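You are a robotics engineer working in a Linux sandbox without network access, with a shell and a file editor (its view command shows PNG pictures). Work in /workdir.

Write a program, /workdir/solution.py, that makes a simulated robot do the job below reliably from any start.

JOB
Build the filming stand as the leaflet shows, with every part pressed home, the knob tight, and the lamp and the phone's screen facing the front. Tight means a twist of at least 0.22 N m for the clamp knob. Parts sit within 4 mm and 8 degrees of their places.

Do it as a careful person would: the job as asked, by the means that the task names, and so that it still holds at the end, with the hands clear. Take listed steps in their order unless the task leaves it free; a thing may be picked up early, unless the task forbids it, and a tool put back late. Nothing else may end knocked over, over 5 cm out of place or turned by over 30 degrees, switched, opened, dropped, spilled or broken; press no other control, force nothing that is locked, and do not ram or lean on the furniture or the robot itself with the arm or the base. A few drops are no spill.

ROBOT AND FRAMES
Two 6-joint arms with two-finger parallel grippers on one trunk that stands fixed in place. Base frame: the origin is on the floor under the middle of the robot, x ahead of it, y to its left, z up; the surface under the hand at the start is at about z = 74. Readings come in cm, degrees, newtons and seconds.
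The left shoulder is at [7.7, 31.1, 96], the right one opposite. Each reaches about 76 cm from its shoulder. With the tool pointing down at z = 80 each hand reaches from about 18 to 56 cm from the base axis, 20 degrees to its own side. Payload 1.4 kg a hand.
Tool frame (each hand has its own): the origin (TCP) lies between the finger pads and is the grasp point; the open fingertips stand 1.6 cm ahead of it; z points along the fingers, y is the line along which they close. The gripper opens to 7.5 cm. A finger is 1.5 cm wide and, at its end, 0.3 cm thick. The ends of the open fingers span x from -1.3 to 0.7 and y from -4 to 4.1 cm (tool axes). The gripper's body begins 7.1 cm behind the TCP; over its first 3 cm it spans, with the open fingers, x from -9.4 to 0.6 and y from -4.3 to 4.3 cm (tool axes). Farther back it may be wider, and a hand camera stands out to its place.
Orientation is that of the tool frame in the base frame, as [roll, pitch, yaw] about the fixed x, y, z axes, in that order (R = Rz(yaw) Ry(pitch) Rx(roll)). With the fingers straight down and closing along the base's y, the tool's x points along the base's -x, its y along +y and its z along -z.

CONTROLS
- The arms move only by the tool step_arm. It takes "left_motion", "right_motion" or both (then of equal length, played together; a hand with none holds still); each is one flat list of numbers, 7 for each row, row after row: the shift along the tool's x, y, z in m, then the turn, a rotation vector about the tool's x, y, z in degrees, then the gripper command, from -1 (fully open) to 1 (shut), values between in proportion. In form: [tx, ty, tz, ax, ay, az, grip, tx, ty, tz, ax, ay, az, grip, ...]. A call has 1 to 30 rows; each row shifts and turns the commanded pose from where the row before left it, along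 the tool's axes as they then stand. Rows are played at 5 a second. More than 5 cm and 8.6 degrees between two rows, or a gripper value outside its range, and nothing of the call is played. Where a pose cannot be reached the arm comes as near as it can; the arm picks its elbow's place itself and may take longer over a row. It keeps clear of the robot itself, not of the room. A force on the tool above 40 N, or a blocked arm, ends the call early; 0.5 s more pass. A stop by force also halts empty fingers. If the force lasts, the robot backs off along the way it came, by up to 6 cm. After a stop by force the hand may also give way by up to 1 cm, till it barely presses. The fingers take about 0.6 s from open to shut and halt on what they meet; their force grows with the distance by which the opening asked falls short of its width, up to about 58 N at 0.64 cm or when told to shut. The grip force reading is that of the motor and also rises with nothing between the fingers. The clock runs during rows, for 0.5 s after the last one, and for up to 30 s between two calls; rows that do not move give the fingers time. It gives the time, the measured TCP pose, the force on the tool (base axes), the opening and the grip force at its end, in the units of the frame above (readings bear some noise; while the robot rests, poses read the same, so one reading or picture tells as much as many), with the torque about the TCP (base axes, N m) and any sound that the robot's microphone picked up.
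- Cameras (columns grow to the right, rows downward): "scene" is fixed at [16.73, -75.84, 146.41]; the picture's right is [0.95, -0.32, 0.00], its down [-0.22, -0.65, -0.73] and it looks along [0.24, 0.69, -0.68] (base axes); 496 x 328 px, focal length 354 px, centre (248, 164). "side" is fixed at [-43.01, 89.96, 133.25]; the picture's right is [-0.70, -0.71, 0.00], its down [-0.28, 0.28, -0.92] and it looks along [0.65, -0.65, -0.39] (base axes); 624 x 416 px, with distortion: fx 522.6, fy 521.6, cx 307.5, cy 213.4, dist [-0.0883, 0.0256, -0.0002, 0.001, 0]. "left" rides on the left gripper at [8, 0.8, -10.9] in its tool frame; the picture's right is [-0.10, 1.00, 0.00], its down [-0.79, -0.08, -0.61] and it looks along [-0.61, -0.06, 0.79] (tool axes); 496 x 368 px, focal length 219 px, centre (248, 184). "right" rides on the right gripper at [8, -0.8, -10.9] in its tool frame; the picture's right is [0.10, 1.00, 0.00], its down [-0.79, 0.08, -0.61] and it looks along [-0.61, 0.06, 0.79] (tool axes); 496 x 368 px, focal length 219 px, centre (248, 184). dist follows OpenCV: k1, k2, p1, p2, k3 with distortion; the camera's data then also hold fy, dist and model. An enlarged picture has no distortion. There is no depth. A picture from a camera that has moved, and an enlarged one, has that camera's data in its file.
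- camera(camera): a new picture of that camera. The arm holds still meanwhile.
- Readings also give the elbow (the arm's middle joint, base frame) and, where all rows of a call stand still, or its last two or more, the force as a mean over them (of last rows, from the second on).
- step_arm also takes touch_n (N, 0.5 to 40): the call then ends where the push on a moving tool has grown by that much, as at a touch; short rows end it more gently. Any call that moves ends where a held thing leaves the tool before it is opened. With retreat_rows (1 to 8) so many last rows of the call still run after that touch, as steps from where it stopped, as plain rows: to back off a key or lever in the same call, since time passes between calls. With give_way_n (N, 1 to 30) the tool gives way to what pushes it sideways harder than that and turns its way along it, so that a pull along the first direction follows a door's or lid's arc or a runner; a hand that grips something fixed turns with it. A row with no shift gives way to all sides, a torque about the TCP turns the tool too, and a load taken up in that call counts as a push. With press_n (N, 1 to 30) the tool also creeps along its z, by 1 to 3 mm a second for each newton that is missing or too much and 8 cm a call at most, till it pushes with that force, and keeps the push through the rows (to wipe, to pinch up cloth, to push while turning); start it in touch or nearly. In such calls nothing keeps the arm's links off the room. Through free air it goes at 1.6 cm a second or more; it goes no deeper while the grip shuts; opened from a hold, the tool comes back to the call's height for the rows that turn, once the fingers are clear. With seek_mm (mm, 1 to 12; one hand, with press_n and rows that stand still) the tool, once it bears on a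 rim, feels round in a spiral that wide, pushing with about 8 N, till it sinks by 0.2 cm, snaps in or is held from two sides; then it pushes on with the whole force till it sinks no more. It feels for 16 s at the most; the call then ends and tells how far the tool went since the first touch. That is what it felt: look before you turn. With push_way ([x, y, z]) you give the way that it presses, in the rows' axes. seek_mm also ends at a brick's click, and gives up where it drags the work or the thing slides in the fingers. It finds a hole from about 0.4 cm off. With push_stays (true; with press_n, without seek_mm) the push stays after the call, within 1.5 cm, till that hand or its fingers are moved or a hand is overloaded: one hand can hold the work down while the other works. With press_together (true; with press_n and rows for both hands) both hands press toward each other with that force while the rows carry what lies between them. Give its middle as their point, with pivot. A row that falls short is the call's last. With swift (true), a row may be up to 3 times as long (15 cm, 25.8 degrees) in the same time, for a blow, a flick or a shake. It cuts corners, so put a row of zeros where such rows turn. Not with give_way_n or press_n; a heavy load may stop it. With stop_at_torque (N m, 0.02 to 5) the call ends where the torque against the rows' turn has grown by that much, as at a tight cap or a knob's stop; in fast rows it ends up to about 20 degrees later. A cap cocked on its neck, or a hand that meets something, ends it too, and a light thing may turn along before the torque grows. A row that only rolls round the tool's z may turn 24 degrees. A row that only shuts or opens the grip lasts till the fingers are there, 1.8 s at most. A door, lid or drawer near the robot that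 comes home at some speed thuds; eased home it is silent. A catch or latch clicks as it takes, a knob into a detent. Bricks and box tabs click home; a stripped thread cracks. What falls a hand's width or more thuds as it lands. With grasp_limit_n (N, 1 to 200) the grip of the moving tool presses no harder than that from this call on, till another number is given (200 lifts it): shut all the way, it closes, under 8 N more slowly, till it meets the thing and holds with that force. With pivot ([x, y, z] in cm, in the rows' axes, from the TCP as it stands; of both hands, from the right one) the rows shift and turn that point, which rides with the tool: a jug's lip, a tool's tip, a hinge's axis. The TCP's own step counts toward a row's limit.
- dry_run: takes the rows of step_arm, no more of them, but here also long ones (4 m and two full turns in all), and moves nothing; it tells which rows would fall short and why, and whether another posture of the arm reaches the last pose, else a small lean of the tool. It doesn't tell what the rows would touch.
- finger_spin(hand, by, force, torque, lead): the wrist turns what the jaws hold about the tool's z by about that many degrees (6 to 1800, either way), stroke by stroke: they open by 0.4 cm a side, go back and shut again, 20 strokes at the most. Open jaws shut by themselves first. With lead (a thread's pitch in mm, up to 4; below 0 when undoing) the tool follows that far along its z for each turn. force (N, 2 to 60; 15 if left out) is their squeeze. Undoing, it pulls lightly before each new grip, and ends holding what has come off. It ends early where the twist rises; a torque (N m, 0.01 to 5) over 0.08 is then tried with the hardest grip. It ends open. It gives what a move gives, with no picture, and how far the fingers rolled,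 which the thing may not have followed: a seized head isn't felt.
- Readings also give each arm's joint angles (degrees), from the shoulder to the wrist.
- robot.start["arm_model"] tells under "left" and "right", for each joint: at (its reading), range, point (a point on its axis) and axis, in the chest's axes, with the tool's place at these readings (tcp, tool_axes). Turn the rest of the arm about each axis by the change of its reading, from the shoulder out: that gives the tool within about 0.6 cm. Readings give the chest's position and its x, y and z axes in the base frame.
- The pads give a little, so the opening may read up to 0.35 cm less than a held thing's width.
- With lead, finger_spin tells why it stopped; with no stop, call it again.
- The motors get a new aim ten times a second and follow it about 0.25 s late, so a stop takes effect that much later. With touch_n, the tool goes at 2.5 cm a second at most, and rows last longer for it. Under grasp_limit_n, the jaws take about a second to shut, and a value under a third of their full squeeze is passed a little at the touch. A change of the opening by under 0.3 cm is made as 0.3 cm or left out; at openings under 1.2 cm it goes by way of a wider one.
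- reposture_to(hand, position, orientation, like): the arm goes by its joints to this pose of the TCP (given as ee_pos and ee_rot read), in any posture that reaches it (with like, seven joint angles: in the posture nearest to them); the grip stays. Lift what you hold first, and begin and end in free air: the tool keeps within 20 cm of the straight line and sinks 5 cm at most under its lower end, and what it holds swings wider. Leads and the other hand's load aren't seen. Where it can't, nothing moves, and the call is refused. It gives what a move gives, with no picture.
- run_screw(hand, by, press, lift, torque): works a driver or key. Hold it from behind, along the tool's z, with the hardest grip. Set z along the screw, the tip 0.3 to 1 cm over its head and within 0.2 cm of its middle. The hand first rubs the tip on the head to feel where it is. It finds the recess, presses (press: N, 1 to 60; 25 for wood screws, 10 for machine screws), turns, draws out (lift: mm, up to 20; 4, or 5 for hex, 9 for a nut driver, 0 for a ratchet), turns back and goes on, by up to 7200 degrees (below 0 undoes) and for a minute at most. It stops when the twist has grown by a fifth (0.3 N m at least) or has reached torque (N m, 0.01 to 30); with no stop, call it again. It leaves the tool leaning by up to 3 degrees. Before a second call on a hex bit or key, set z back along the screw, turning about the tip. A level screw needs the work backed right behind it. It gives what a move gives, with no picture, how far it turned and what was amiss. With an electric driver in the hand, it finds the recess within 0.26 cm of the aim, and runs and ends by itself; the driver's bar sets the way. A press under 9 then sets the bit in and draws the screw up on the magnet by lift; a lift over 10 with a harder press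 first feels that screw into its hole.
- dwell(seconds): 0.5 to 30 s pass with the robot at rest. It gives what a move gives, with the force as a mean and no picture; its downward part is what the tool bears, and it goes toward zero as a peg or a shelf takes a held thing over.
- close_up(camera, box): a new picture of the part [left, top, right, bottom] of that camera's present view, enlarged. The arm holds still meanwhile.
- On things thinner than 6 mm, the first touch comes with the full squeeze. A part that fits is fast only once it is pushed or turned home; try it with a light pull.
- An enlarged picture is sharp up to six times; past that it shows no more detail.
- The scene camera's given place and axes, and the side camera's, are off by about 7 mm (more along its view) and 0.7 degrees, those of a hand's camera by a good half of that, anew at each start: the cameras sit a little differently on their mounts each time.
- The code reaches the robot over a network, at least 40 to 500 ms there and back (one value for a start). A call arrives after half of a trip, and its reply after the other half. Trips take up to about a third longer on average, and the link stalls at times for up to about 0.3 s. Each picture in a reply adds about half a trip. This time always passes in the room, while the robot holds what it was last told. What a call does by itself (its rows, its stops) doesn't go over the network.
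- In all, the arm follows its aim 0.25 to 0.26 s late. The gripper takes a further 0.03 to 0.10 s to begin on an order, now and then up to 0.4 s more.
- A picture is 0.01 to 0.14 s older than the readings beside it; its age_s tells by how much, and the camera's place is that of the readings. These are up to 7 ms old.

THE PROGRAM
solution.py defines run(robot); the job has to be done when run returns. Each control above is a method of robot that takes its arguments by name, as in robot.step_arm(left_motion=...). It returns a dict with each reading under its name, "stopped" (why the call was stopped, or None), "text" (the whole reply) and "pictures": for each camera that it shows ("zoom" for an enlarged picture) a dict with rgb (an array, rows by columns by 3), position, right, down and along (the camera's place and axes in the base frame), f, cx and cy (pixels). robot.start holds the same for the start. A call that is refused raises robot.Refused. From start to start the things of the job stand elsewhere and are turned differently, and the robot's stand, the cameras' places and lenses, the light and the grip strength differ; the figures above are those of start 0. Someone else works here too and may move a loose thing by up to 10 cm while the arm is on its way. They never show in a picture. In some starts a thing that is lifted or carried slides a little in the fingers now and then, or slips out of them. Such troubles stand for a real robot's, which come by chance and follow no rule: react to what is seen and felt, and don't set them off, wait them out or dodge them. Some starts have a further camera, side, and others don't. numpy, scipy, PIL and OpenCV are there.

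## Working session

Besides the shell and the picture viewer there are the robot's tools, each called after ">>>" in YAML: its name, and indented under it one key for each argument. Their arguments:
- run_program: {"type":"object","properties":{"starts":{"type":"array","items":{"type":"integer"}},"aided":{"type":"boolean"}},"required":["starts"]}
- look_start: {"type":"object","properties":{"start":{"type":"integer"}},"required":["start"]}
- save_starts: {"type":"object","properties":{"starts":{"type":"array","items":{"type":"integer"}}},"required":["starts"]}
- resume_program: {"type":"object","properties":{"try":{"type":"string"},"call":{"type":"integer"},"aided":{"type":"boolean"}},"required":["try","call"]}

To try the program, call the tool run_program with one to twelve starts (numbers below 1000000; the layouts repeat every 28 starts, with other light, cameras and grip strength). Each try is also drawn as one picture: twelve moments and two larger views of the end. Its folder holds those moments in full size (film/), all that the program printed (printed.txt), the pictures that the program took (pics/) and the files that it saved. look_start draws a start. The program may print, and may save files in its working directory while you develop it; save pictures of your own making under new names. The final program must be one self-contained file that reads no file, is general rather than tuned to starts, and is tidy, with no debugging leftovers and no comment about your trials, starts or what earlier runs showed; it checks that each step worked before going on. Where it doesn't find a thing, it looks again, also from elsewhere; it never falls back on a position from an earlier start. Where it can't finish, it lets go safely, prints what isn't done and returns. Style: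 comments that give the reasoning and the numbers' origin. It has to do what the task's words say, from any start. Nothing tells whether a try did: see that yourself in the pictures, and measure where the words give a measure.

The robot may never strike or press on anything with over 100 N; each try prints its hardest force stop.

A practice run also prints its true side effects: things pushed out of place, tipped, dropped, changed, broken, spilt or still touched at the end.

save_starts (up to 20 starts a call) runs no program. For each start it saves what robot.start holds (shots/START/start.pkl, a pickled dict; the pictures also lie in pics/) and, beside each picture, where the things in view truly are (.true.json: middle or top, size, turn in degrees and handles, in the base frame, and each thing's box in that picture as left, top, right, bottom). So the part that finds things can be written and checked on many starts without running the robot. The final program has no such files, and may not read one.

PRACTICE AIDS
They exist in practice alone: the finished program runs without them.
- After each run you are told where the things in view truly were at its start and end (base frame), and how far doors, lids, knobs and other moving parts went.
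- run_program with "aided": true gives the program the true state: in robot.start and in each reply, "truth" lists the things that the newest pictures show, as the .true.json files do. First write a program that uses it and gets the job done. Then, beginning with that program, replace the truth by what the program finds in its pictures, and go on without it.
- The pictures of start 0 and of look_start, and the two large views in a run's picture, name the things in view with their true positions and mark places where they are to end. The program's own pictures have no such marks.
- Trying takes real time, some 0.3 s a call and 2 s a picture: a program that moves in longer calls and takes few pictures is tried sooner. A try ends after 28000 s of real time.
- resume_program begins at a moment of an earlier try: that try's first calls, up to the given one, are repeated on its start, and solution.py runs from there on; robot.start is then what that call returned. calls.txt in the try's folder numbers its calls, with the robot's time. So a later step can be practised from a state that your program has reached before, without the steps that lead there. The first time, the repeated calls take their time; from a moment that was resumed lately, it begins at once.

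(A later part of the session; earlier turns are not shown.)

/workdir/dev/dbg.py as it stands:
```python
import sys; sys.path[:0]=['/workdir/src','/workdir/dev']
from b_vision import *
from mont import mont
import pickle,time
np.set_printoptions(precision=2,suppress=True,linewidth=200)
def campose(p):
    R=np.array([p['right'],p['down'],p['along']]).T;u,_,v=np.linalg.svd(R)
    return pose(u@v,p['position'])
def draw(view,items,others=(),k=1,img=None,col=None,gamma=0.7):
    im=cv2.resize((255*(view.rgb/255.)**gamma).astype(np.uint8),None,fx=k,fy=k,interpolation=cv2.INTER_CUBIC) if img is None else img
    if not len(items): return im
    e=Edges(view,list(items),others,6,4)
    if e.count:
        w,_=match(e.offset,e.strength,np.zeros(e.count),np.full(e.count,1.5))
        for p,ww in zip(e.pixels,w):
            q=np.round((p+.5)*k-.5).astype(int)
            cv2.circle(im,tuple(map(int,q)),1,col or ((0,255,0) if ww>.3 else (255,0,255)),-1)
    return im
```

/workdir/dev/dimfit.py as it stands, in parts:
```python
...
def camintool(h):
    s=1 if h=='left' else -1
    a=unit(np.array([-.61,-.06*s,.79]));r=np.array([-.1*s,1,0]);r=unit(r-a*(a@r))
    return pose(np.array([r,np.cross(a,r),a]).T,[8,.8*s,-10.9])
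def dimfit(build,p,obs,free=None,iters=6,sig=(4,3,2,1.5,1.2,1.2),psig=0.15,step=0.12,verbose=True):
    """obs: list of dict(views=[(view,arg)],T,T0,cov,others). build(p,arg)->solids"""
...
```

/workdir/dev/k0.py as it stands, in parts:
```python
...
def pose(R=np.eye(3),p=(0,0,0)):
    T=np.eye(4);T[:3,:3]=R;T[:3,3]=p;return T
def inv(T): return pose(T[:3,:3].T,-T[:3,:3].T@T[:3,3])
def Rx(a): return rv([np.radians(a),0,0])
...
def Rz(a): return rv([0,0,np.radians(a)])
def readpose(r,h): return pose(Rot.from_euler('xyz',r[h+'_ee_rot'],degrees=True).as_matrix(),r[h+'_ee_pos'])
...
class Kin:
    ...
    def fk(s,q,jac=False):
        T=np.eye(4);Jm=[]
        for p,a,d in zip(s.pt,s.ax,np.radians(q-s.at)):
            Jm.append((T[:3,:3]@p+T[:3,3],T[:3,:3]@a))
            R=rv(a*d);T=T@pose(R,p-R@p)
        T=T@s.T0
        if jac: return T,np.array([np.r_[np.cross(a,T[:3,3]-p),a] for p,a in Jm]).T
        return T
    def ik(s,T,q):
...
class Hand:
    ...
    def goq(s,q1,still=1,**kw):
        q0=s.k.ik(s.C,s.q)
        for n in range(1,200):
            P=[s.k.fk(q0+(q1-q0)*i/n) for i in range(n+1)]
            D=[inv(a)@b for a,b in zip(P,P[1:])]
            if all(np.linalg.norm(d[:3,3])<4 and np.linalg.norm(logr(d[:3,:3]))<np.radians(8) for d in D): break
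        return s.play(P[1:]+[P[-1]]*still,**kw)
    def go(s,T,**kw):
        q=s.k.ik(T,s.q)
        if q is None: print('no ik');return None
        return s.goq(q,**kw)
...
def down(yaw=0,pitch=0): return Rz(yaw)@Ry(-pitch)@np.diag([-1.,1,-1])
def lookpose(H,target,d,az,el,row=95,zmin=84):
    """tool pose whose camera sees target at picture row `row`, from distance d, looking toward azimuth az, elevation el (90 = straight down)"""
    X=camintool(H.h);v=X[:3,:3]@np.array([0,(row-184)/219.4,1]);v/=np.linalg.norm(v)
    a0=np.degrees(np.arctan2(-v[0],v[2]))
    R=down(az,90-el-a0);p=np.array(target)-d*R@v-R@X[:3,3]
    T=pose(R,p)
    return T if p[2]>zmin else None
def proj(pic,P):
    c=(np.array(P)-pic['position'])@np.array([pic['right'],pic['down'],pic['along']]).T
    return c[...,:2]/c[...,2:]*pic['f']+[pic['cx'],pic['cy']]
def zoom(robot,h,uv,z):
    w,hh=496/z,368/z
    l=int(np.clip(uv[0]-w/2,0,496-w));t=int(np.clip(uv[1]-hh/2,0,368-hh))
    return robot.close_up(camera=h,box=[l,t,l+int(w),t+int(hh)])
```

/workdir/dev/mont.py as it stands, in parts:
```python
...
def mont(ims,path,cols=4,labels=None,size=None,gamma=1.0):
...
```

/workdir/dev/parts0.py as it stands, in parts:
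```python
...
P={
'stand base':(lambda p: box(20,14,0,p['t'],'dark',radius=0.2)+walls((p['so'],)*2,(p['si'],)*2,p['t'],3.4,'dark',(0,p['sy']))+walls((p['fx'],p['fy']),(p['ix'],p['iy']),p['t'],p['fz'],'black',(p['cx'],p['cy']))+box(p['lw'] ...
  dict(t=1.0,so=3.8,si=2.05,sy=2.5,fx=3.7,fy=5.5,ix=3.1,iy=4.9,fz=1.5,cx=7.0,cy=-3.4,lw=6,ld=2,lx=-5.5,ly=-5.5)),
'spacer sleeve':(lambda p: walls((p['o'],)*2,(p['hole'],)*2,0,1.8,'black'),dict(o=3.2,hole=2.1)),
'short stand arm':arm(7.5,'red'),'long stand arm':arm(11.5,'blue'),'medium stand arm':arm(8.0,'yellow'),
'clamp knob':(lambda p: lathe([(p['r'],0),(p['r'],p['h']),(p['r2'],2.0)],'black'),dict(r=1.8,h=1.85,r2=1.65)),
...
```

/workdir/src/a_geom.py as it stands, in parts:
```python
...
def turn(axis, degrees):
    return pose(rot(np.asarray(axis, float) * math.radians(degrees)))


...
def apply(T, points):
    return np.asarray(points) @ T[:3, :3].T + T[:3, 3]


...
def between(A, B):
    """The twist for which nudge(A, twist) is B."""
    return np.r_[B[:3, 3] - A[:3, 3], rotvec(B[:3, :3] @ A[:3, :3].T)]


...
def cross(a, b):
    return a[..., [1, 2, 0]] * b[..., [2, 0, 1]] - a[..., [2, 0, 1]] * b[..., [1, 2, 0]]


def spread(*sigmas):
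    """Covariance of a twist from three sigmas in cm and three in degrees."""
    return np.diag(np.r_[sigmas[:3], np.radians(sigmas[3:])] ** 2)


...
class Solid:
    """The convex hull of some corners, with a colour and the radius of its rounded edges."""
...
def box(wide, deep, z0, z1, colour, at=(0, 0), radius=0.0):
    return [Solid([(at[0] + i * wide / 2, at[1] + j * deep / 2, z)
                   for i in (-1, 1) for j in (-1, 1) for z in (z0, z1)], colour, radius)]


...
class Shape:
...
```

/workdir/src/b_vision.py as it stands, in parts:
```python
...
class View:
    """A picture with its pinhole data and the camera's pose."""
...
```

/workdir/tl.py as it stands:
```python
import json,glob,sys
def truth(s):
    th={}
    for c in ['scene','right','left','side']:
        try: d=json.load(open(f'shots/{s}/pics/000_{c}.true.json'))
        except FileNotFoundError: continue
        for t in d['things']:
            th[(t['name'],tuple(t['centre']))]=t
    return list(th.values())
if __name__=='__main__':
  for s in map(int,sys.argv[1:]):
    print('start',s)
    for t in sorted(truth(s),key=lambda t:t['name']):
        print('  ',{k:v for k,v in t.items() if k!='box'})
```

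```bash
cd /workdir; cat >> dev/parts0.py <<'E'
def fingers(w):
    out=[]
    for s in(-1,1):
        def ring(z,x1,x0,t):
            g=w/2-.035+.05*(1.33-z)
            return [(x1,s*g,z),(x0,s*g,z),(x1,s*(w/2+t),z),(x0,s*(w/2+t*.8),z)]
        r0=ring(1.33,.62,-.5,.29);r1=ring(-1.2,.6,-2.9,.76);r2=ring(-5.6,.8,-6.6,2.39)
        out+=[Solid(r0+r1,'black'),Solid(r1+r2,'black')]
    return out
E
cat > dev/gt.py <<'E'
from dimfit import *
from parts0 import P,fingers
from tl import truth
from k0 import readpose
S={n:Shape(f(p),0.12 if n not in('work board',) else .5) for n,(f,p) in P.items()}
def tpose(t,flip=0):
    T=pose(p=t['centre'])@turn(Z,t['yaw'])
    if flip<2: T=T@turn(X,t['tilt']*(1-2*flip))
    else: T=T@turn(Z,0)@turn(Y,t['tilt']*(5-2*flip))
    if t['name']=='medium stand arm': T=T@turn(Z,-90)
    return T@pose(p=-S[t['name']].middle)
def fulltruth(s):
    T=truth(s);names=[t['name'] for t in T];ph=[t for t in T if t['name']=='phone'][0]
    F=pose(p=ph['centre'][:2]+[0])@turn(Z,ph['yaw']+180)
    for n,off,z in(('phone block',(0,-2),75.7),('parts block',(-1,-17),75.7),('work board',(-6,16),74.3)):
        if n not in names: T.append(dict(name=n,centre=list(apply(F,[*off,z])),yaw=ph['yaw']+90,tilt=0))
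    return T
cov_m=spread(.4,.3,.5,.3,.3,.3)
def mount(view,h,w):
    C=camintool(h);v=View(view,C)
    f=fit([v],[(Shape(fingers(w)),np.eye(4))],np.eye(4),cov_m)
    return inv(f.T)@C
def covers(M,w):
    return [(Shape(fingers(w+0)+box(10.4,max(8.8,w+5),-9.5,-5.6,'black',(-4.3,0))+box(6,6,-20,-9,'black',(-4.4,0)),1),inv(M))]
def localise(pic,cam,cv,items,cov):
    """true camera pose"""
    v=View(pic,cam,cv);piv=pose(p=apply(cam,[0,-4,20]))
    f=fit([v],[(s,inv(piv)@T) for s,T in items],piv,cov,rounds=4)
    D=f.T@inv(piv)
    return inv(D)@cam,f
E
cat > /tmp/a.py <<'E'
from gt import *
OUT=[];ims=[]
for s in (2,4,15):
    L=pickle.load(open(f'runs/006_start{s}/log.pkl','rb'));T=fulltruth(s)
    d=pickle.load(open(f'shots/{s}/start.pkl','rb'))
    M={h:mount(d['pictures'][h],h,7.5) for h in('left','right')};cv={h:covers(M[h],7.5) for h in M}
    items=[(S[t['name']],tpose(t)) for t in T if t['tilt']<3]
    for i,e in enumerate(L):
        h=e['h'];tool=readpose(e['read'],h);t0=time.time()
        cam,f=localise(e['wide'],tool@M[h],cv[h],items,spread(1,1,.8,2.5,2.5,2.5))
        err=between(tool,cam@inv(M[h]))*[1,1,1,57.3,57.3,57.3]
        if s!=2: print(s,i,h[0],'%.2f %d %.2fs'%(f.support,f.count,time.time()-t0),err,np.array(e['read'][h+'_joint angles'])[[0,1,3,4,5,6]].round())
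        OUT.append(dict(e,s=s,i=i,cam=cam,M=M[h],f=f.support,cov=f.cov))
        if s==15 and i in(3,17,20,27,30,35): ims.append(draw(View(e['wide'],cam,cv[h]),items))
mont(ims,'v/a.png',3)
pickle.dump(OUT,open('dev/loc.pkl','wb'))
E
./py /tmp/a.py
```

```text
4 0 l 0.53 704 0.09s [-0.06  0.27 -0.1   0.12 -0.34 -0.44] [ 22.  33.  85.  51.  75. -51.]
4 1 l 0.48 1079 0.10s [ 0.02  0.18 -0.04  0.5   0.04 -0.29] [ 29.  34.  83.  51. 105.  51.]
4 2 l 0.46 1014 0.09s [ 0.02 -0.01 -0.13  0.06 -0.82 -0.42] [ 9. 33. 85. 68. 91.  1.]
4 3 l 0.52 904 0.09s [-0.02 -0.13  0.07  0.1  -0.07 -0.36] [  1.   4. 121.  46.  75. -56.]
4 4 l 0.43 1067 0.08s [-0.25  0.01 -0.18  0.33 -0.53 -0.11] [ 16.   3. 121.  46. 106.  56.]
4 5 l 0.45 916 0.09s [ 0.17  0.03  0.05 -0.02 -0.16 -0.19] [-8. 54. 44. 86. 91.  1.]
4 6 l 0.45 1090 0.10s [-0.1  -0.18  0.09 -0.1   0.07 -0.27] [-14.  22.  99.  50.  75. -54.]
4 7 l 0.45 695 0.09s [-0.12  0.09  0.1  -0.34  0.26 -0.18] [ -2.  22.  99.  49. 105.  54.]
4 8 l 0.49 1015 0.10s [ 0.    0.11  0.09  0.19 -0.   -0.07] [  2.  23.  96.  49.  75. -53.]
4 9 l 0.43 1045 0.10s [ 0.01  0.11 -0.    0.3   0.08 -0.16] [ 14.  24.  95.  50. 105.  54.]
4 10 l 0.45 1215 0.11s [ 0.01 -0.15  0.08 -0.08  0.05 -0.36] [-13.  36.  75.  56.  75. -53.]
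4 11 l 0.47 702 0.09s [-0.08  0.09  0.07 -0.29  0.28 -0.2 ] [ -3.  37.  74.  57. 105.  53.]
4 12 r 0.66 512 0.08s [-0.1  -0.06  0.2  -0.08 -2.64 -3.38] [-6. 40. 71. 75. 90. -0.]
4 13 r 0.65 285 0.07s [ 0.14 -0.19  0.2   1.43 -3.25 -2.5 ] [  0.  12. 111.  47. 105.  55.]
4 14 r 0.64 731 0.09s [-0.13 -0.22  0.17  1.16 -1.85 -2.43] [-13.  12. 112.  46.  75. -55.]
4 15 r 0.61 1010 0.09s [-0.14  0.35  0.21  2.3  -2.07 -2.39] [ 34.  22.  97.  49. 105.  54.]
4 16 r 0.65 969 0.10s [-0.38  0.18  0.19  1.25 -1.3  -2.54] [ 23.  23.  96.  50.  75. -53.]
4 17 r 0.63 516 0.08s [-0.07  0.27 -0.11  0.86 -3.02 -2.8 ] [ 9. 30. 92. 63. 90. -0.]
4 18 r 0.64 655 0.09s [ 0.14  0.04  0.32  1.96 -2.74 -2.57] [ 14.   5. 123.  41. 105.  53.]
4 19 r 0.65 572 0.09s [-0.24  0.02  0.42  0.98 -1.35 -2.52] [  4.   4. 124.  40.  75. -53.]
4 20 r 0.59 623 0.09s [ 0.09 -0.17  0.4   1.9  -2.57 -2.65] [  8.  50.  50.  68. 105.  52.]
4 21 r 0.62 982 0.11s [-0.23 -0.07  0.33  1.15 -1.35 -2.44] [ -0.  50.  50.  68.  75. -52.]
15 0 l 0.55 766 0.08s [ 0.05  0.23 -0.06  0.38  0.23  0.38] [26. 32. 83. 70. 90. -0.]
15 1 l 0.62 654 0.08s [-0.1   0.16 -0.07  0.56  0.76  0.15] [ 19.   6. 119.  46.  75. -55.]
15 2 l 0.62 953 0.08s [-0.02  0.38 -0.17  0.56  0.84  0.28] [ 34.   6. 119.  46. 106.  56.]
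15 3 l 0.53 748 0.08s [-0.02  0.07  0.04  0.08  1.05  0.45] [ -9.  41.  66.  60.  75. -52.]
15 4 l 0.51 494 0.07s [ 0.05  0.09 -0.   -0.29  1.35  0.58] [  1.  42.  65.  61. 105.  53.]
15 5 l 0.56 556 0.07s [ 0.17 -0.1  -0.13  0.16  0.33  0.24] [ -3.  15. 109.  62.  91.   0.]
15 6 l 0.56 810 0.08s [-0.08 -0.18 -0.09 -0.06  0.66  0.38] [-13. -15. 137.  49.  74. -59.]
15 7 l 0.58 589 0.07s [-0.09  0.11 -0.05 -0.2   0.82  0.47] [  8. -15. 137.  49. 106.  59.]
15 8 l 0.49 489 0.07s [ 0.1  -0.    0.03 -0.38  0.33  0.26] [-10.  55.  44.  86.  90.   1.]
15 9 l 0.55 915 0.09s [-0.1  -0.18 -0.05 -0.26  0.84  0.27] [-16.  21. 100.  49.  75. -54.]
15 10 l 0.48 475 0.07s [-0.14  0.09  0.05 -0.8   1.06  0.28] [ -4.  21. 100.  49. 105.  54.]
15 11 l 0.58 911 0.08s [0.12 0.25 0.   0.4  0.29 0.56] [15. 45. 62. 78. 91.  1.]
15 12 l 0.56 729 0.08s [-0.11  0.01 -0.11  0.31  0.92  0.21] [  8.  16. 107.  47.  75. -54.]
15 13 l 0.59 929 0.08s [-0.04  0.26 -0.12  0.25  1.07  0.41] [ 21.  16. 107.  48. 105.  54.]
15 14 l 0.51 417 0.07s [ 0.09 -0.05 -0.12 -0.44 -0.02  0.51] [-26.  28.  90.  67.  91.   1.]
15 15 l 0.54 762 0.08s [ 0.02 -0.35 -0.13 -0.63  0.58  0.29] [-34.   1. 123.  46.  75. -56.]
15 16 l 0.52 369 0.07s [-0.13 -0.   -0.03 -1.06  0.53  0.35] [-19.   1. 123.  46. 106.  56.]
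15 17 r 0.68 737 0.08s [-0.58  0.68 -0.02  3.01 -2.5  -4.07] [ 43.  60.  38.  71. 105.  50.]
15 18 r 0.61 813 0.09s [-0.84  0.11  0.02  1.27 -0.5  -4.14] [ 37.  60.  38.  71.  75. -51.]
15 19 r 0.67 609 0.07s [-0.05  0.49  0.13  1.86 -3.4  -4.04] [ 20.  47.  64.  58. 104.  49.]
15 20 r 0.64 751 0.08s [-0.52  0.19  0.16  0.92 -1.04 -4.17] [ 17.  46.  66.  57.  76. -49.]
15 21 r 0.73 426 0.07s [ 0.17 -0.13 -0.13 -0.9  -3.05 -4.46] [-11.  33.  84.  68.  90.  -0.]
15 22 r 0.68 385 0.07s [ 0.29 -0.26  0.28  0.4  -4.5  -4.17] [ -4.   4. 120.  46. 105.  56.]
15 23 r 0.59 788 0.08s [-0.45 -0.46  0.42  0.14 -1.75 -4.23] [-19.   4. 121.  45.  74. -56.]
15 24 r 0.65 809 0.08s [-0.28  0.54 -0.27  1.07 -3.17 -4.31] [26. 32. 84. 69. 89. -0.]
15 25 r 0.70 780 0.08s [-0.02  0.53  0.14  2.66 -3.3  -4.34] [ 33.   6. 118.  46. 106.  56.]
15 26 r 0.70 557 0.07s [-0.46  0.2   0.18  0.8  -1.31 -4.22] [ 18.   5. 119.  46.  74. -55.]
15 27 r 0.58 578 0.07s [-0.91  0.69 -0.5   1.99 -2.25 -4.3 ] [52. 55. 42. 87. 89. -0.]
15 28 r 0.68 1129 0.08s [-0.49  0.83  0.05  3.39 -1.74 -4.26] [ 57.  22.  99.  50. 105.  54.]
15 29 r 0.56 622 0.08s [-0.83  0.18  0.12  1.15 -0.6  -4.23] [ 46.  22.  99.  50.  75. -54.]
15 30 r 0.53 511 0.07s [-0.56  0.74 -0.53  1.85 -2.84 -4.39] [46. 37. 81. 67. 90. -0.]
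15 31 r 0.67 1001 0.08s [-0.33  0.74  0.12  3.36 -2.14 -4.31] [ 50.  12. 116.  42. 105.  53.]
15 32 r 0.55 590 0.07s [-0.73  0.21 -0.02  1.47 -0.85 -4.15] [ 41.  11. 117.  41.  75. -52.]
15 33 r 0.51 372 0.07s [ 0.74 -0.27 -0.16  1.18 -1.4  -3.53] [ -4.  37.  78.  52. 105.  49.]
15 34 r 0.62 817 0.08s [-0.28 -0.05  0.4   0.62 -1.62 -4.16] [ -7.  37.  79.  52.  76. -49.]
15 35 r 0.69 771 0.07s [-0.3   0.69  0.09  2.89 -2.93 -4.  ] [ 39.  25.  95.  50. 105.  54.]
15 36 r 0.61 803 0.08s [-0.61  0.23  0.12  0.92 -1.15 -4.17] [ 27.  25.  95.  50.  75. -54.]
15 37 r 0.71 483 0.07s [ 0.17  0.12  0.39  1.25 -4.13 -4.1 ] [  3.  30.  85.  53. 105.  53.]
15 38 r 0.64 813 0.09s [-0.31 -0.09  0.38  0.55 -1.53 -4.11] [ -8.  30.  84.  53.  75. -53.]
```

View /workdir/v/a.png

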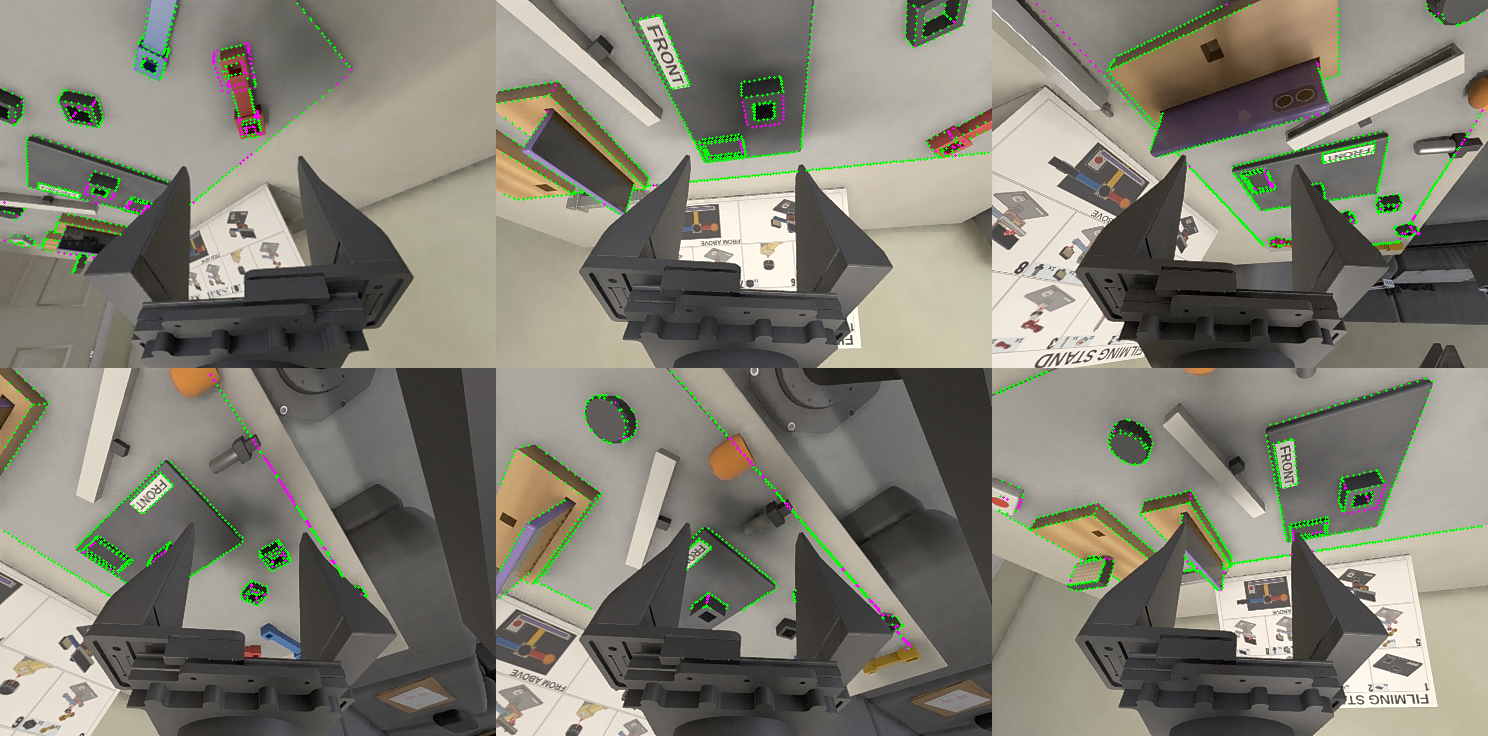

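```bash
cd /workdir; cat > /tmp/a.py <<'E'
from gt import *
from k0 import Kin,J
D=pickle.load(open('dev/loc.pkl','rb'))
for s in (2,4,15):
  d=pickle.load(open(f'shots/{s}/start.pkl','rb'))
  for h in('left','right'):
    k=Kin(d,h);E=[e for e in D if e['s']==s and e['h']==h]
    rows={};y=[]
    for e in E:
        tool=readpose(e['read'],h);q=k.ik(tool,np.array(e['read'][h+'_joint angles'])[J]);_,Jm=k.fk(q,True)
        y.append(between(tool,e['cam']@inv(e['M'])))
        R=tool[:3,:3];B=np.block([[R,0*R],[0*R,R]])
        # gravity torque of a point mass near the wrist
        def grav(pt): return np.array([Jm[:3,i]+np.cross(Jm[3:,i],R@pt) for i in range(6)])@[0,0,-1]/30
        Pv=np.array([-4.4,0,-12])
        f=dict(joint=Jm,tool=B,grav=(Jm*grav(Pv))[:,1:],gtool=np.c_[[np.r_[0,0,0,np.cross(R[:,i],-Z)] for i in range(3)]].T,
           base=np.r_[np.c_[np.eye(3),np.cross(np.eye(3),tool[:3,3]-k.pt[0]).T],np.c_[np.zeros((3,3)),np.eye(3)]],
           scale=Jm*np.radians(q-[0,20,100,50,90,0]),tcp=np.r_[np.zeros((3,3)),np.eye(3)])
        for a,b in f.items(): rows.setdefault(a,[]).append(b)
    W=np.tile([1,1,1,20,20,20],len(E));y=np.concatenate(y)
    print(s,h,len(E))
    for combo in(['tool'],['joint'],['joint','tool'],['joint','tool','grav'],['joint','tool','tcp'],['joint','tool','base'],['joint','tool','scale'],['joint','tool','grav','tcp']):
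        A=np.hstack([np.vstack(rows[c]) for c in combo])
        x=np.linalg.solve((A.T*W**2)@A+1e-2*np.eye(A.shape[1]),(A.T*W**2)@y);r=(y-A@x).reshape(-1,6)*[1,1,1,57,57,57]
        print('   ',combo,r.std(0),(x*np.r_[[57.3]*6,1,1,1,[57.3]*(len(x)-9)]).round(1) if len(combo)in(2,) or combo[-1]=='grav' else '')
E
./py /tmp/a.py
```

```text
2 left 12
    ['tool'] [0.24 0.55 0.3  2.24 1.06 0.68] 
    ['joint'] [0.32 0.54 0.39 1.03 0.75 0.66] 
    ['joint', 'tool'] [0.31 0.5  0.3  0.94 0.67 0.66] [-0.5 -2.4  3.8 -4.9 -0.1  1.9  0.2  0.  -0.6  0.6 -0.8 -1.9]
    ['joint', 'tool', 'grav'] [0.23 0.5  0.13 0.87 0.93 0.6 ] [ -0.5  -6.5  11.   -4.4  -0.1   2.    0.8  -0.    0.5   0.6   0.5  -1.9   2.6 -10.   22.4 -20.9   0.3]
    ['joint', 'tool', 'tcp'] [0.23 0.5  0.26 1.   0.69 0.66] 
    ['joint', 'tool', 'base'] [0.16 0.31 0.1  0.91 0.66 0.66] 
    ['joint', 'tool', 'scale'] [0.23 0.34 0.17 0.9  0.84 0.85] 
    ['joint', 'tool', 'grav', 'tcp'] [0.18 0.5  0.1  0.94 0.85 0.57] 
2 right 19
    ['tool'] [0.2  0.17 0.24 1.26 0.42 0.18] 
    ['joint'] [0.21 0.21 0.32 0.29 0.26 0.18] 
    ['joint', 'tool'] [0.2  0.22 0.28 0.46 0.28 0.18] [ 0.4 -1.1  1.6 -2.2  0.5  2.4  0.1  0.  -0.2  0.  -0.5 -1.1]
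    ['joint', 'tool', 'grav'] [0.17 0.2  0.25 0.3  0.4  0.28] [ 0.4 -3.3  3.3 -1.3  0.5  2.5 -0.1  0.   0.4  0.  -1.  -1.1  1.3 -2.4  5.9 17.4 -0.2]
    ['joint', 'tool', 'tcp'] [0.16 0.18 0.23 0.39 0.3  0.2 ] 
    ['joint', 'tool', 'base'] [0.16 0.07 0.17 0.28 0.27 0.18] 
    ['joint', 'tool', 'scale'] [0.16 0.12 0.25 0.27 0.4  0.23] 
    ['joint', 'tool', 'grav', 'tcp'] [0.16 0.18 0.22 0.35 0.24 0.19] 
4 left 12
    ['tool'] [0.09 0.13 0.09 0.24 0.3  0.11] 
    ['joint'] [0.08 0.12 0.09 0.25 0.3  0.11] 
    ['joint', 'tool'] [0.06 0.11 0.09 0.24 0.3  0.11] [-0.  -0.2  0.8 -0.6  0.  -0.2 -0.1  0.  -0.2 -0.  -0.1  0.1]
    ['joint', 'tool', 'grav'] [0.08 0.11 0.09 0.23 0.23 0.1 ] [-0.  -0.7  1.4 -0.5  0.  -0.2  0.1  0.   0.1 -0.   0.3  0.1  0.2 -1.3  6.4 -6.9  0. ]
    ['joint', 'tool', 'tcp'] [0.07 0.11 0.09 0.2  0.3  0.11] 
    ['joint', 'tool', 'base'] [0.06 0.08 0.07 0.15 0.33 0.12] 
    ['joint', 'tool', 'scale'] [0.07 0.09 0.09 0.24 0.25 0.14] 
    ['joint', 'tool', 'grav', 'tcp'] [0.08 0.11 0.09 0.16 0.22 0.1 ] 
4 right 10
    ['tool'] [0.1  0.19 0.14 1.26 0.6  0.18] 
    ['joint'] [0.18 0.19 0.23 0.28 0.32 0.18] 
    ['joint', 'tool'] [0.15 0.19 0.22 0.37 0.29 0.17] [-0.4 -1.9  1.9 -2.  -0.5  2.3  0.1  0.   0.1 -0.2 -0.2  0.1]
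    ['joint', 'tool', 'grav'] [0.09 0.19 0.15 0.29 0.3  0.19] [-0.4 -4.5  2.3 -1.  -0.5  2.3  0.1  0.   0.8 -0.2 -0.5  0.1  1.5 -1.2  6.3 10.4  0.3]
    ['joint', 'tool', 'tcp'] [0.09 0.19 0.15 0.25 0.32 0.19] 
    ['joint', 'tool', 'base'] [0.03 0.06 0.11 0.21 0.31 0.17] 
    ['joint', 'tool', 'scale'] [0.06 0.09 0.13 0.28 0.23 0.24] 
    ['joint', 'tool', 'grav', 'tcp'] [0.09 0.19 0.13 0.16 0.15 0.2 ] 
15 left 17
    ['tool'] [0.1  0.17 0.07 0.42 0.44 0.12] 
    ['joint'] [0.1  0.15 0.11 0.33 0.35 0.12] 
    ['joint', 'tool'] [0.05 0.13 0.08 0.26 0.37 0.12] [-0.2  0.1  0.3  0.1 -0.2  0.1 -0.2 -0.  -0.1 -0.2  0.3 -0. ]
    ['joint', 'tool', 'grav'] [0.06 0.13 0.05 0.23 0.2  0.11] [-0.2  0.3  0.5  0.4 -0.2  0.1  0.  -0.   0.2 -0.2  0.6 -0.  -0.2 -1.1  7.5 -7.1 -0.1]
    ['joint', 'tool', 'tcp'] [0.05 0.13 0.08 0.26 0.37 0.12] 
    ['joint', 'tool', 'base'] [0.05 0.06 0.05 0.17 0.36 0.12] 
    ['joint', 'tool', 'scale'] [0.05 0.08 0.06 0.23 0.29 0.2 ] 
    ['joint', 'tool', 'grav', 'tcp'] [0.07 0.13 0.05 0.16 0.21 0.11] 
15 right 22
    ['tool'] [0.22 0.36 0.26 1.43 0.78 0.16] 
    ['joint'] [0.27 0.36 0.34 0.24 0.59 0.16] 
    ['joint', 'tool'] [0.25 0.36 0.31 0.41 0.58 0.16] [ 0.3 -1.6  2.4 -2.9  0.2  5.3  0.2  0.  -0.1 -0.  -0.4 -0.6]
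    ['joint', 'tool', 'grav'] [0.2  0.37 0.16 0.28 0.57 0.17] [ 0.3 -5.8  7.2 -1.2  0.2  5.3  0.2  0.   1.1 -0.  -0.9 -0.7  2.6 -7.2 15.7 17.7  0.4]
    ['joint', 'tool', 'tcp'] [0.21 0.35 0.26 0.51 0.62 0.16] 
    ['joint', 'tool', 'base'] [0.12 0.09 0.13 0.26 0.6  0.15] 
    ['joint', 'tool', 'scale'] [0.14 0.14 0.18 0.26 0.59 0.52] 
    ['joint', 'tool', 'grav', 'tcp'] [0.18 0.37 0.15 0.29 0.53 0.16] 
```

```bash
cd /workdir; sed -i "s/    if t\['name'\]=='medium stand arm': T=T@turn(Z,-90)/&\n    if t['name']=='short stand arm': T=T@turn(Z,180)/" dev/gt.py; cat > dev/fitdims.py <<'E'
from gt import *
import json,os
D=pickle.load(open('dev/loc.pkl','rb'))
def run(name,starts=(2,4,15),free=None,show=4):
    f,p=P[name];obs=[]
    for s in starts:
        T=fulltruth(s)
        for t in [t for t in T if t['name']==name]:
            E=[e for e in D if e['s']==s and e['name']==name and e['t']['centre']==t['centre'] and e['f']>.4]
            if not E: continue
            others=[(S[u['name']],tpose(u)) for u in T if u is not t and u['tilt']<3 and u['name']!='work board']
            vs=[View(e['zoom'],e['cam'],covers(e['M'],7.5)) for e in E]
            c=[]
            for fl in ([0] if t['tilt']<20 else [0,1]):
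              for yaw in ([0] if t['tilt']<20 else [0,90]):
                T0=tpose(dict(t,yaw=t['yaw']+yaw),fl)
                for roll in ([0,180] if name=='video lamp' else [0]):
                    T1=T0@turn(Z,roll)
                    c.append(fit(vs,[(S[name],np.eye(4))],T1,spread(.15,.15,.1,1,1,2),others))
            b=max(c,key=lambda f:f.support)
            for v in vs:
                g=fit([v],[(S[name],np.eye(4))],b.T,spread(.1,.1,.1,.4,.4,.4),others)
                obs.append(dict(views=[(v,0)],T=g.T,T0=b.T,cov=spread(.07,.07,.07,.3,.3,.3),others=others))
    print(name,len(obs))
    for k in range(2): p=dimfit(lambda q,a:f(q),p,obs,free,sig=(6,5,3,2,1.5,1.5) if k==0 else (2,1.5),iters=6 if k==0 else 3,verbose=k==1)
    sh=Shape(f(p))
    return [draw(o['views'][0][0],[(sh,o['T'])],o['others']) for o in obs[-show:]]
if __name__=='__main__':
    ims=[]
    for n in sys.argv[1:]: ims+=run(n,show=2 if len(sys.argv)>5 else 4)
    mont(ims,'v/a.png',4)
E
./py /tmp/a.py >/dev/null; ./py dev/fitdims.py 'stand base' 'spacer sleeve' 'short stand arm' 'long stand arm' 'medium stand arm' 'clamp knob' 'shutter remote' 'square column'
```

```text
stand base 4
  support 0.78 rms 0.58 t=1.149(19) so=3.780(15) si=2.094(22) sy=2.529(13) fx=3.544(22) fy=5.403(24) ix=3.523(22) iy=5.291(24) fz=1.605(25) cx=6.763(15) cy=-3.373(14) lw=6.051(27) ld=1.821(14) lx=-5.489(18) ly=-5.405(13)
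spacer sleeve 18
  support 0.79 rms 0.60 o=3.157(2) hole=2.130(3)
short stand arm 8
  support 0.73 rms 0.67 hole=2.122(6) head=2.375(5) bw=1.758(6) b0=0.022(16) b1=1.571(9) h2=1.290(8) hh=1.963(12)
long stand arm 5
  support 0.74 rms 0.56 hole=2.107(11) head=2.364(8) bw=1.759(8) b0=0.030(22) b1=1.568(14) h2=1.300(12) hh=1.976(21)
medium stand arm 6
  support 0.48 rms 0.86 hole=2.096(9) head=2.374(7) bw=1.788(9) b0=0.049(22) b1=1.569(13) h2=1.265(12) hh=1.987(16)
clamp knob 8
  support 0.78 rms 0.68 r=1.824(2) h=1.763(4) r2=1.622(2)
shutter remote 9
  support 0.85 rms 0.39 h=1.572(8) rr=0.277(9) r=0.909(2) y=0.008(3)
square column 2
  support 0.66 rms 0.62 f=1.942(16) c0=2.193(17) c1=2.561(19) s=1.977(8) s1=13.816(48) s2=1.674(143) s3=13.934(70) r=0.418(17)
```

View /workdir/v/a.png

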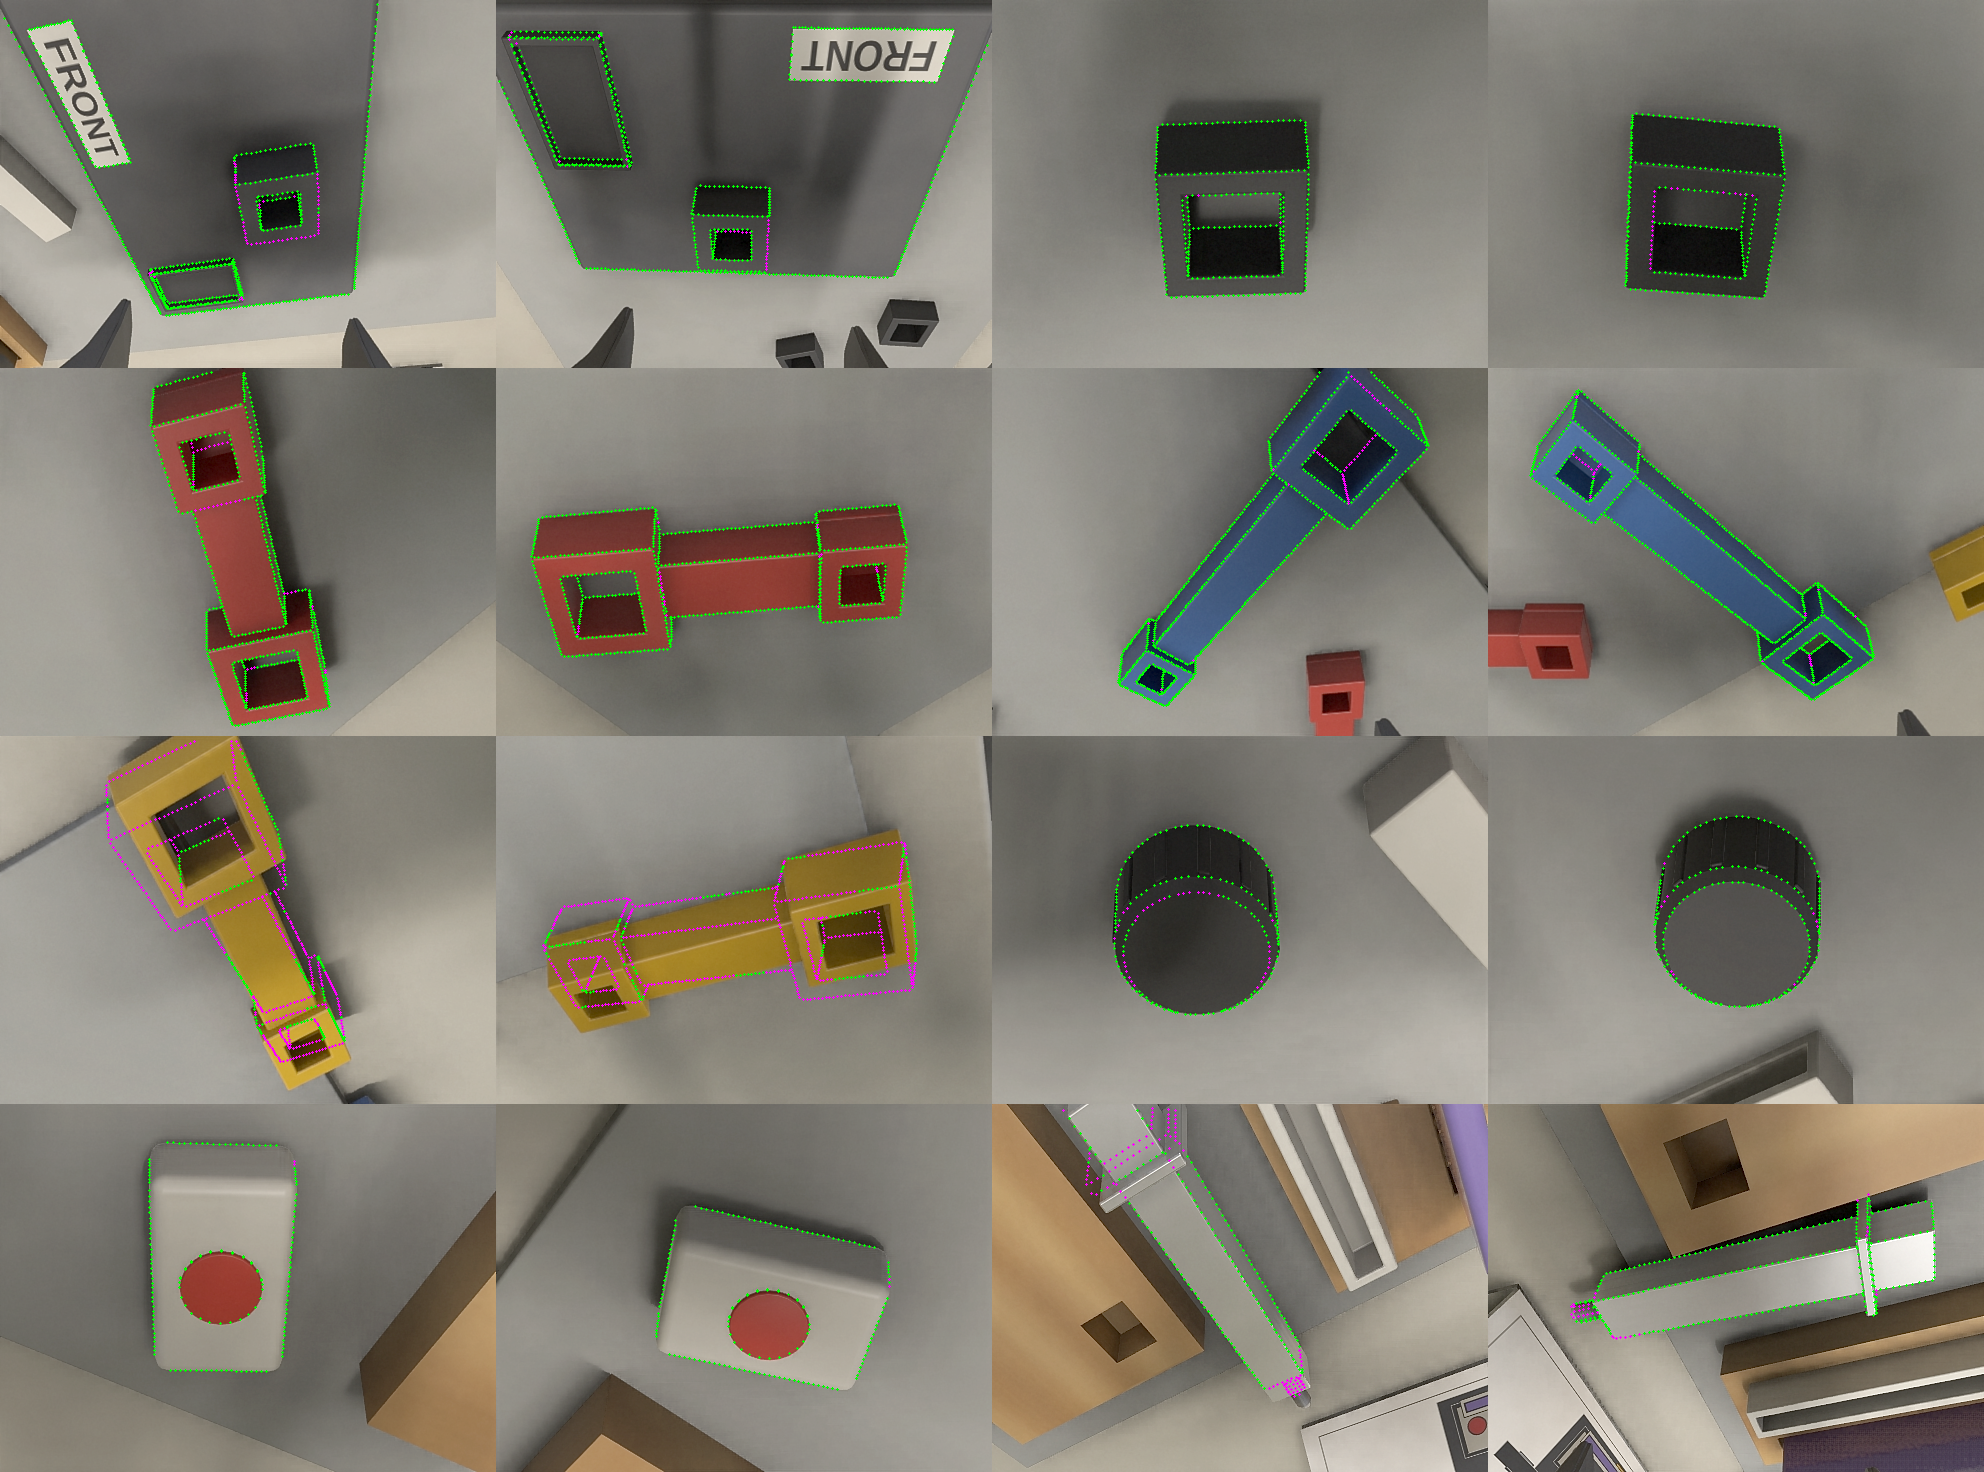

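```bash
cd /workdir; cat > solution.py <<'E'
import sys; sys.path.insert(0,'/workdir/dev')
from k0 import *
def run(robot):
    Hs={h:Hand(robot,h) for h in('left','right')}; log=[];rng=np.random.default_rng(1)
    things={t['name']:t for t in robot.start['truth']}
    home={'left':pose(down(0),[28,42,98]),'right':pose(down(0),[28,-42,98])}
    for h in Hs: Hs[h].go(home[h])
    def shot(H,name,c,z):
        h=H.h;r=robot.camera(camera=h);p=r['pictures'][h]
        zz=zoom(robot,h,proj(p,c),z)['pictures']['zoom'] if z else None
        log.append(dict(h=h,name=name,t=things.get(name),read={k:v for k,v in H.r.items() if k not in('pictures','text')},wide=p,zoom=zz,C=H.C.copy()))
    b=things['stand base'];B=pose(Rz(b['yaw']),b['centre']);col=things['square column'];K=pose(Rz(col['yaw']),col['centre']);ph=np.array(things['phone']['centre'])
    tg=[('stand base',(B@[6.8,-3.4,0,1])[:3],4),('stand base',(B@[0,2.5,1,1])[:3],4),('square column',(K@[0,6,0,1])[:3],3.5),('square column',(K@[0,-6,0,1])[:3],3.5),
        ('foam windscreen',None,4),('microphone',None,4),('video lamp',None,3),('phone cradle',None,2),('phone',None,2),('parts block',ph+[-1,-17,-2],1.8)]
    for h in Hs:
      H=Hs[h];sg=1 if h=='left' else -1
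      if h=='right':
        for name,c,z in tg:
          c=np.array(things[name]['centre']) if c is None else c;n=0
          for tries in range(200):
            az=np.degrees(np.arctan2(c[1]+30,c[0]-6))+(-100,0,100,-50)[n]+rng.uniform(-1,1)*(20+tries/3)
            T=lookpose(H,c,rng.uniform(20,28),az,rng.uniform(35,70),row=rng.uniform(80,130),zmin=86)
            if T is None or T[0,3]<20 or T[0,3]>58 or (T@[9,0,-12,1])[2]<88 or (T@[9,0,-12,1])[0]>58 or H.k.ik(T,H.q) is None: continue
            H.go(T,still=3);shot(H,name,c,z);n+=1
            if n==4: break
      n=0
      while n<30:
        R=Rz(rng.uniform(-30,30)-sg*25)@Rx(rng.uniform(-30,30))@down(0,rng.uniform(-10,55))@Rz(rng.uniform(-100,100))
        T=pose(R,[rng.uniform(28,55),sg*rng.uniform(-5,40),rng.uniform(87,97)])
        c=T@camintool(h);v=c[:3,:3]@[0,-.4,1];g=c[:3,3]-v*(c[2,3]-75)/v[2]
        if v[2]>-.6 or not(28<g[0]<62 and -40<g[1]<35) or c[2,3]<90 or H.k.ik(T,H.q) is None: continue
        H.go(T,still=3);shot(H,'rand',g,0);n+=1
        if n%6==0:
            q=H.k.ik(T,H.q)
            for s in(1,-1):
                H.goq(np.clip(q+s*np.array([4,-3,-3,4,4,4]),H.k.rng[:,0],H.k.rng[:,1]));H.goq(q,still=3);shot(H,'back%d'%s,g,0)
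      H.go(home[h])
    pickle.dump(log,open('log.pkl','wb'))
E
```

```text
(no output)
```

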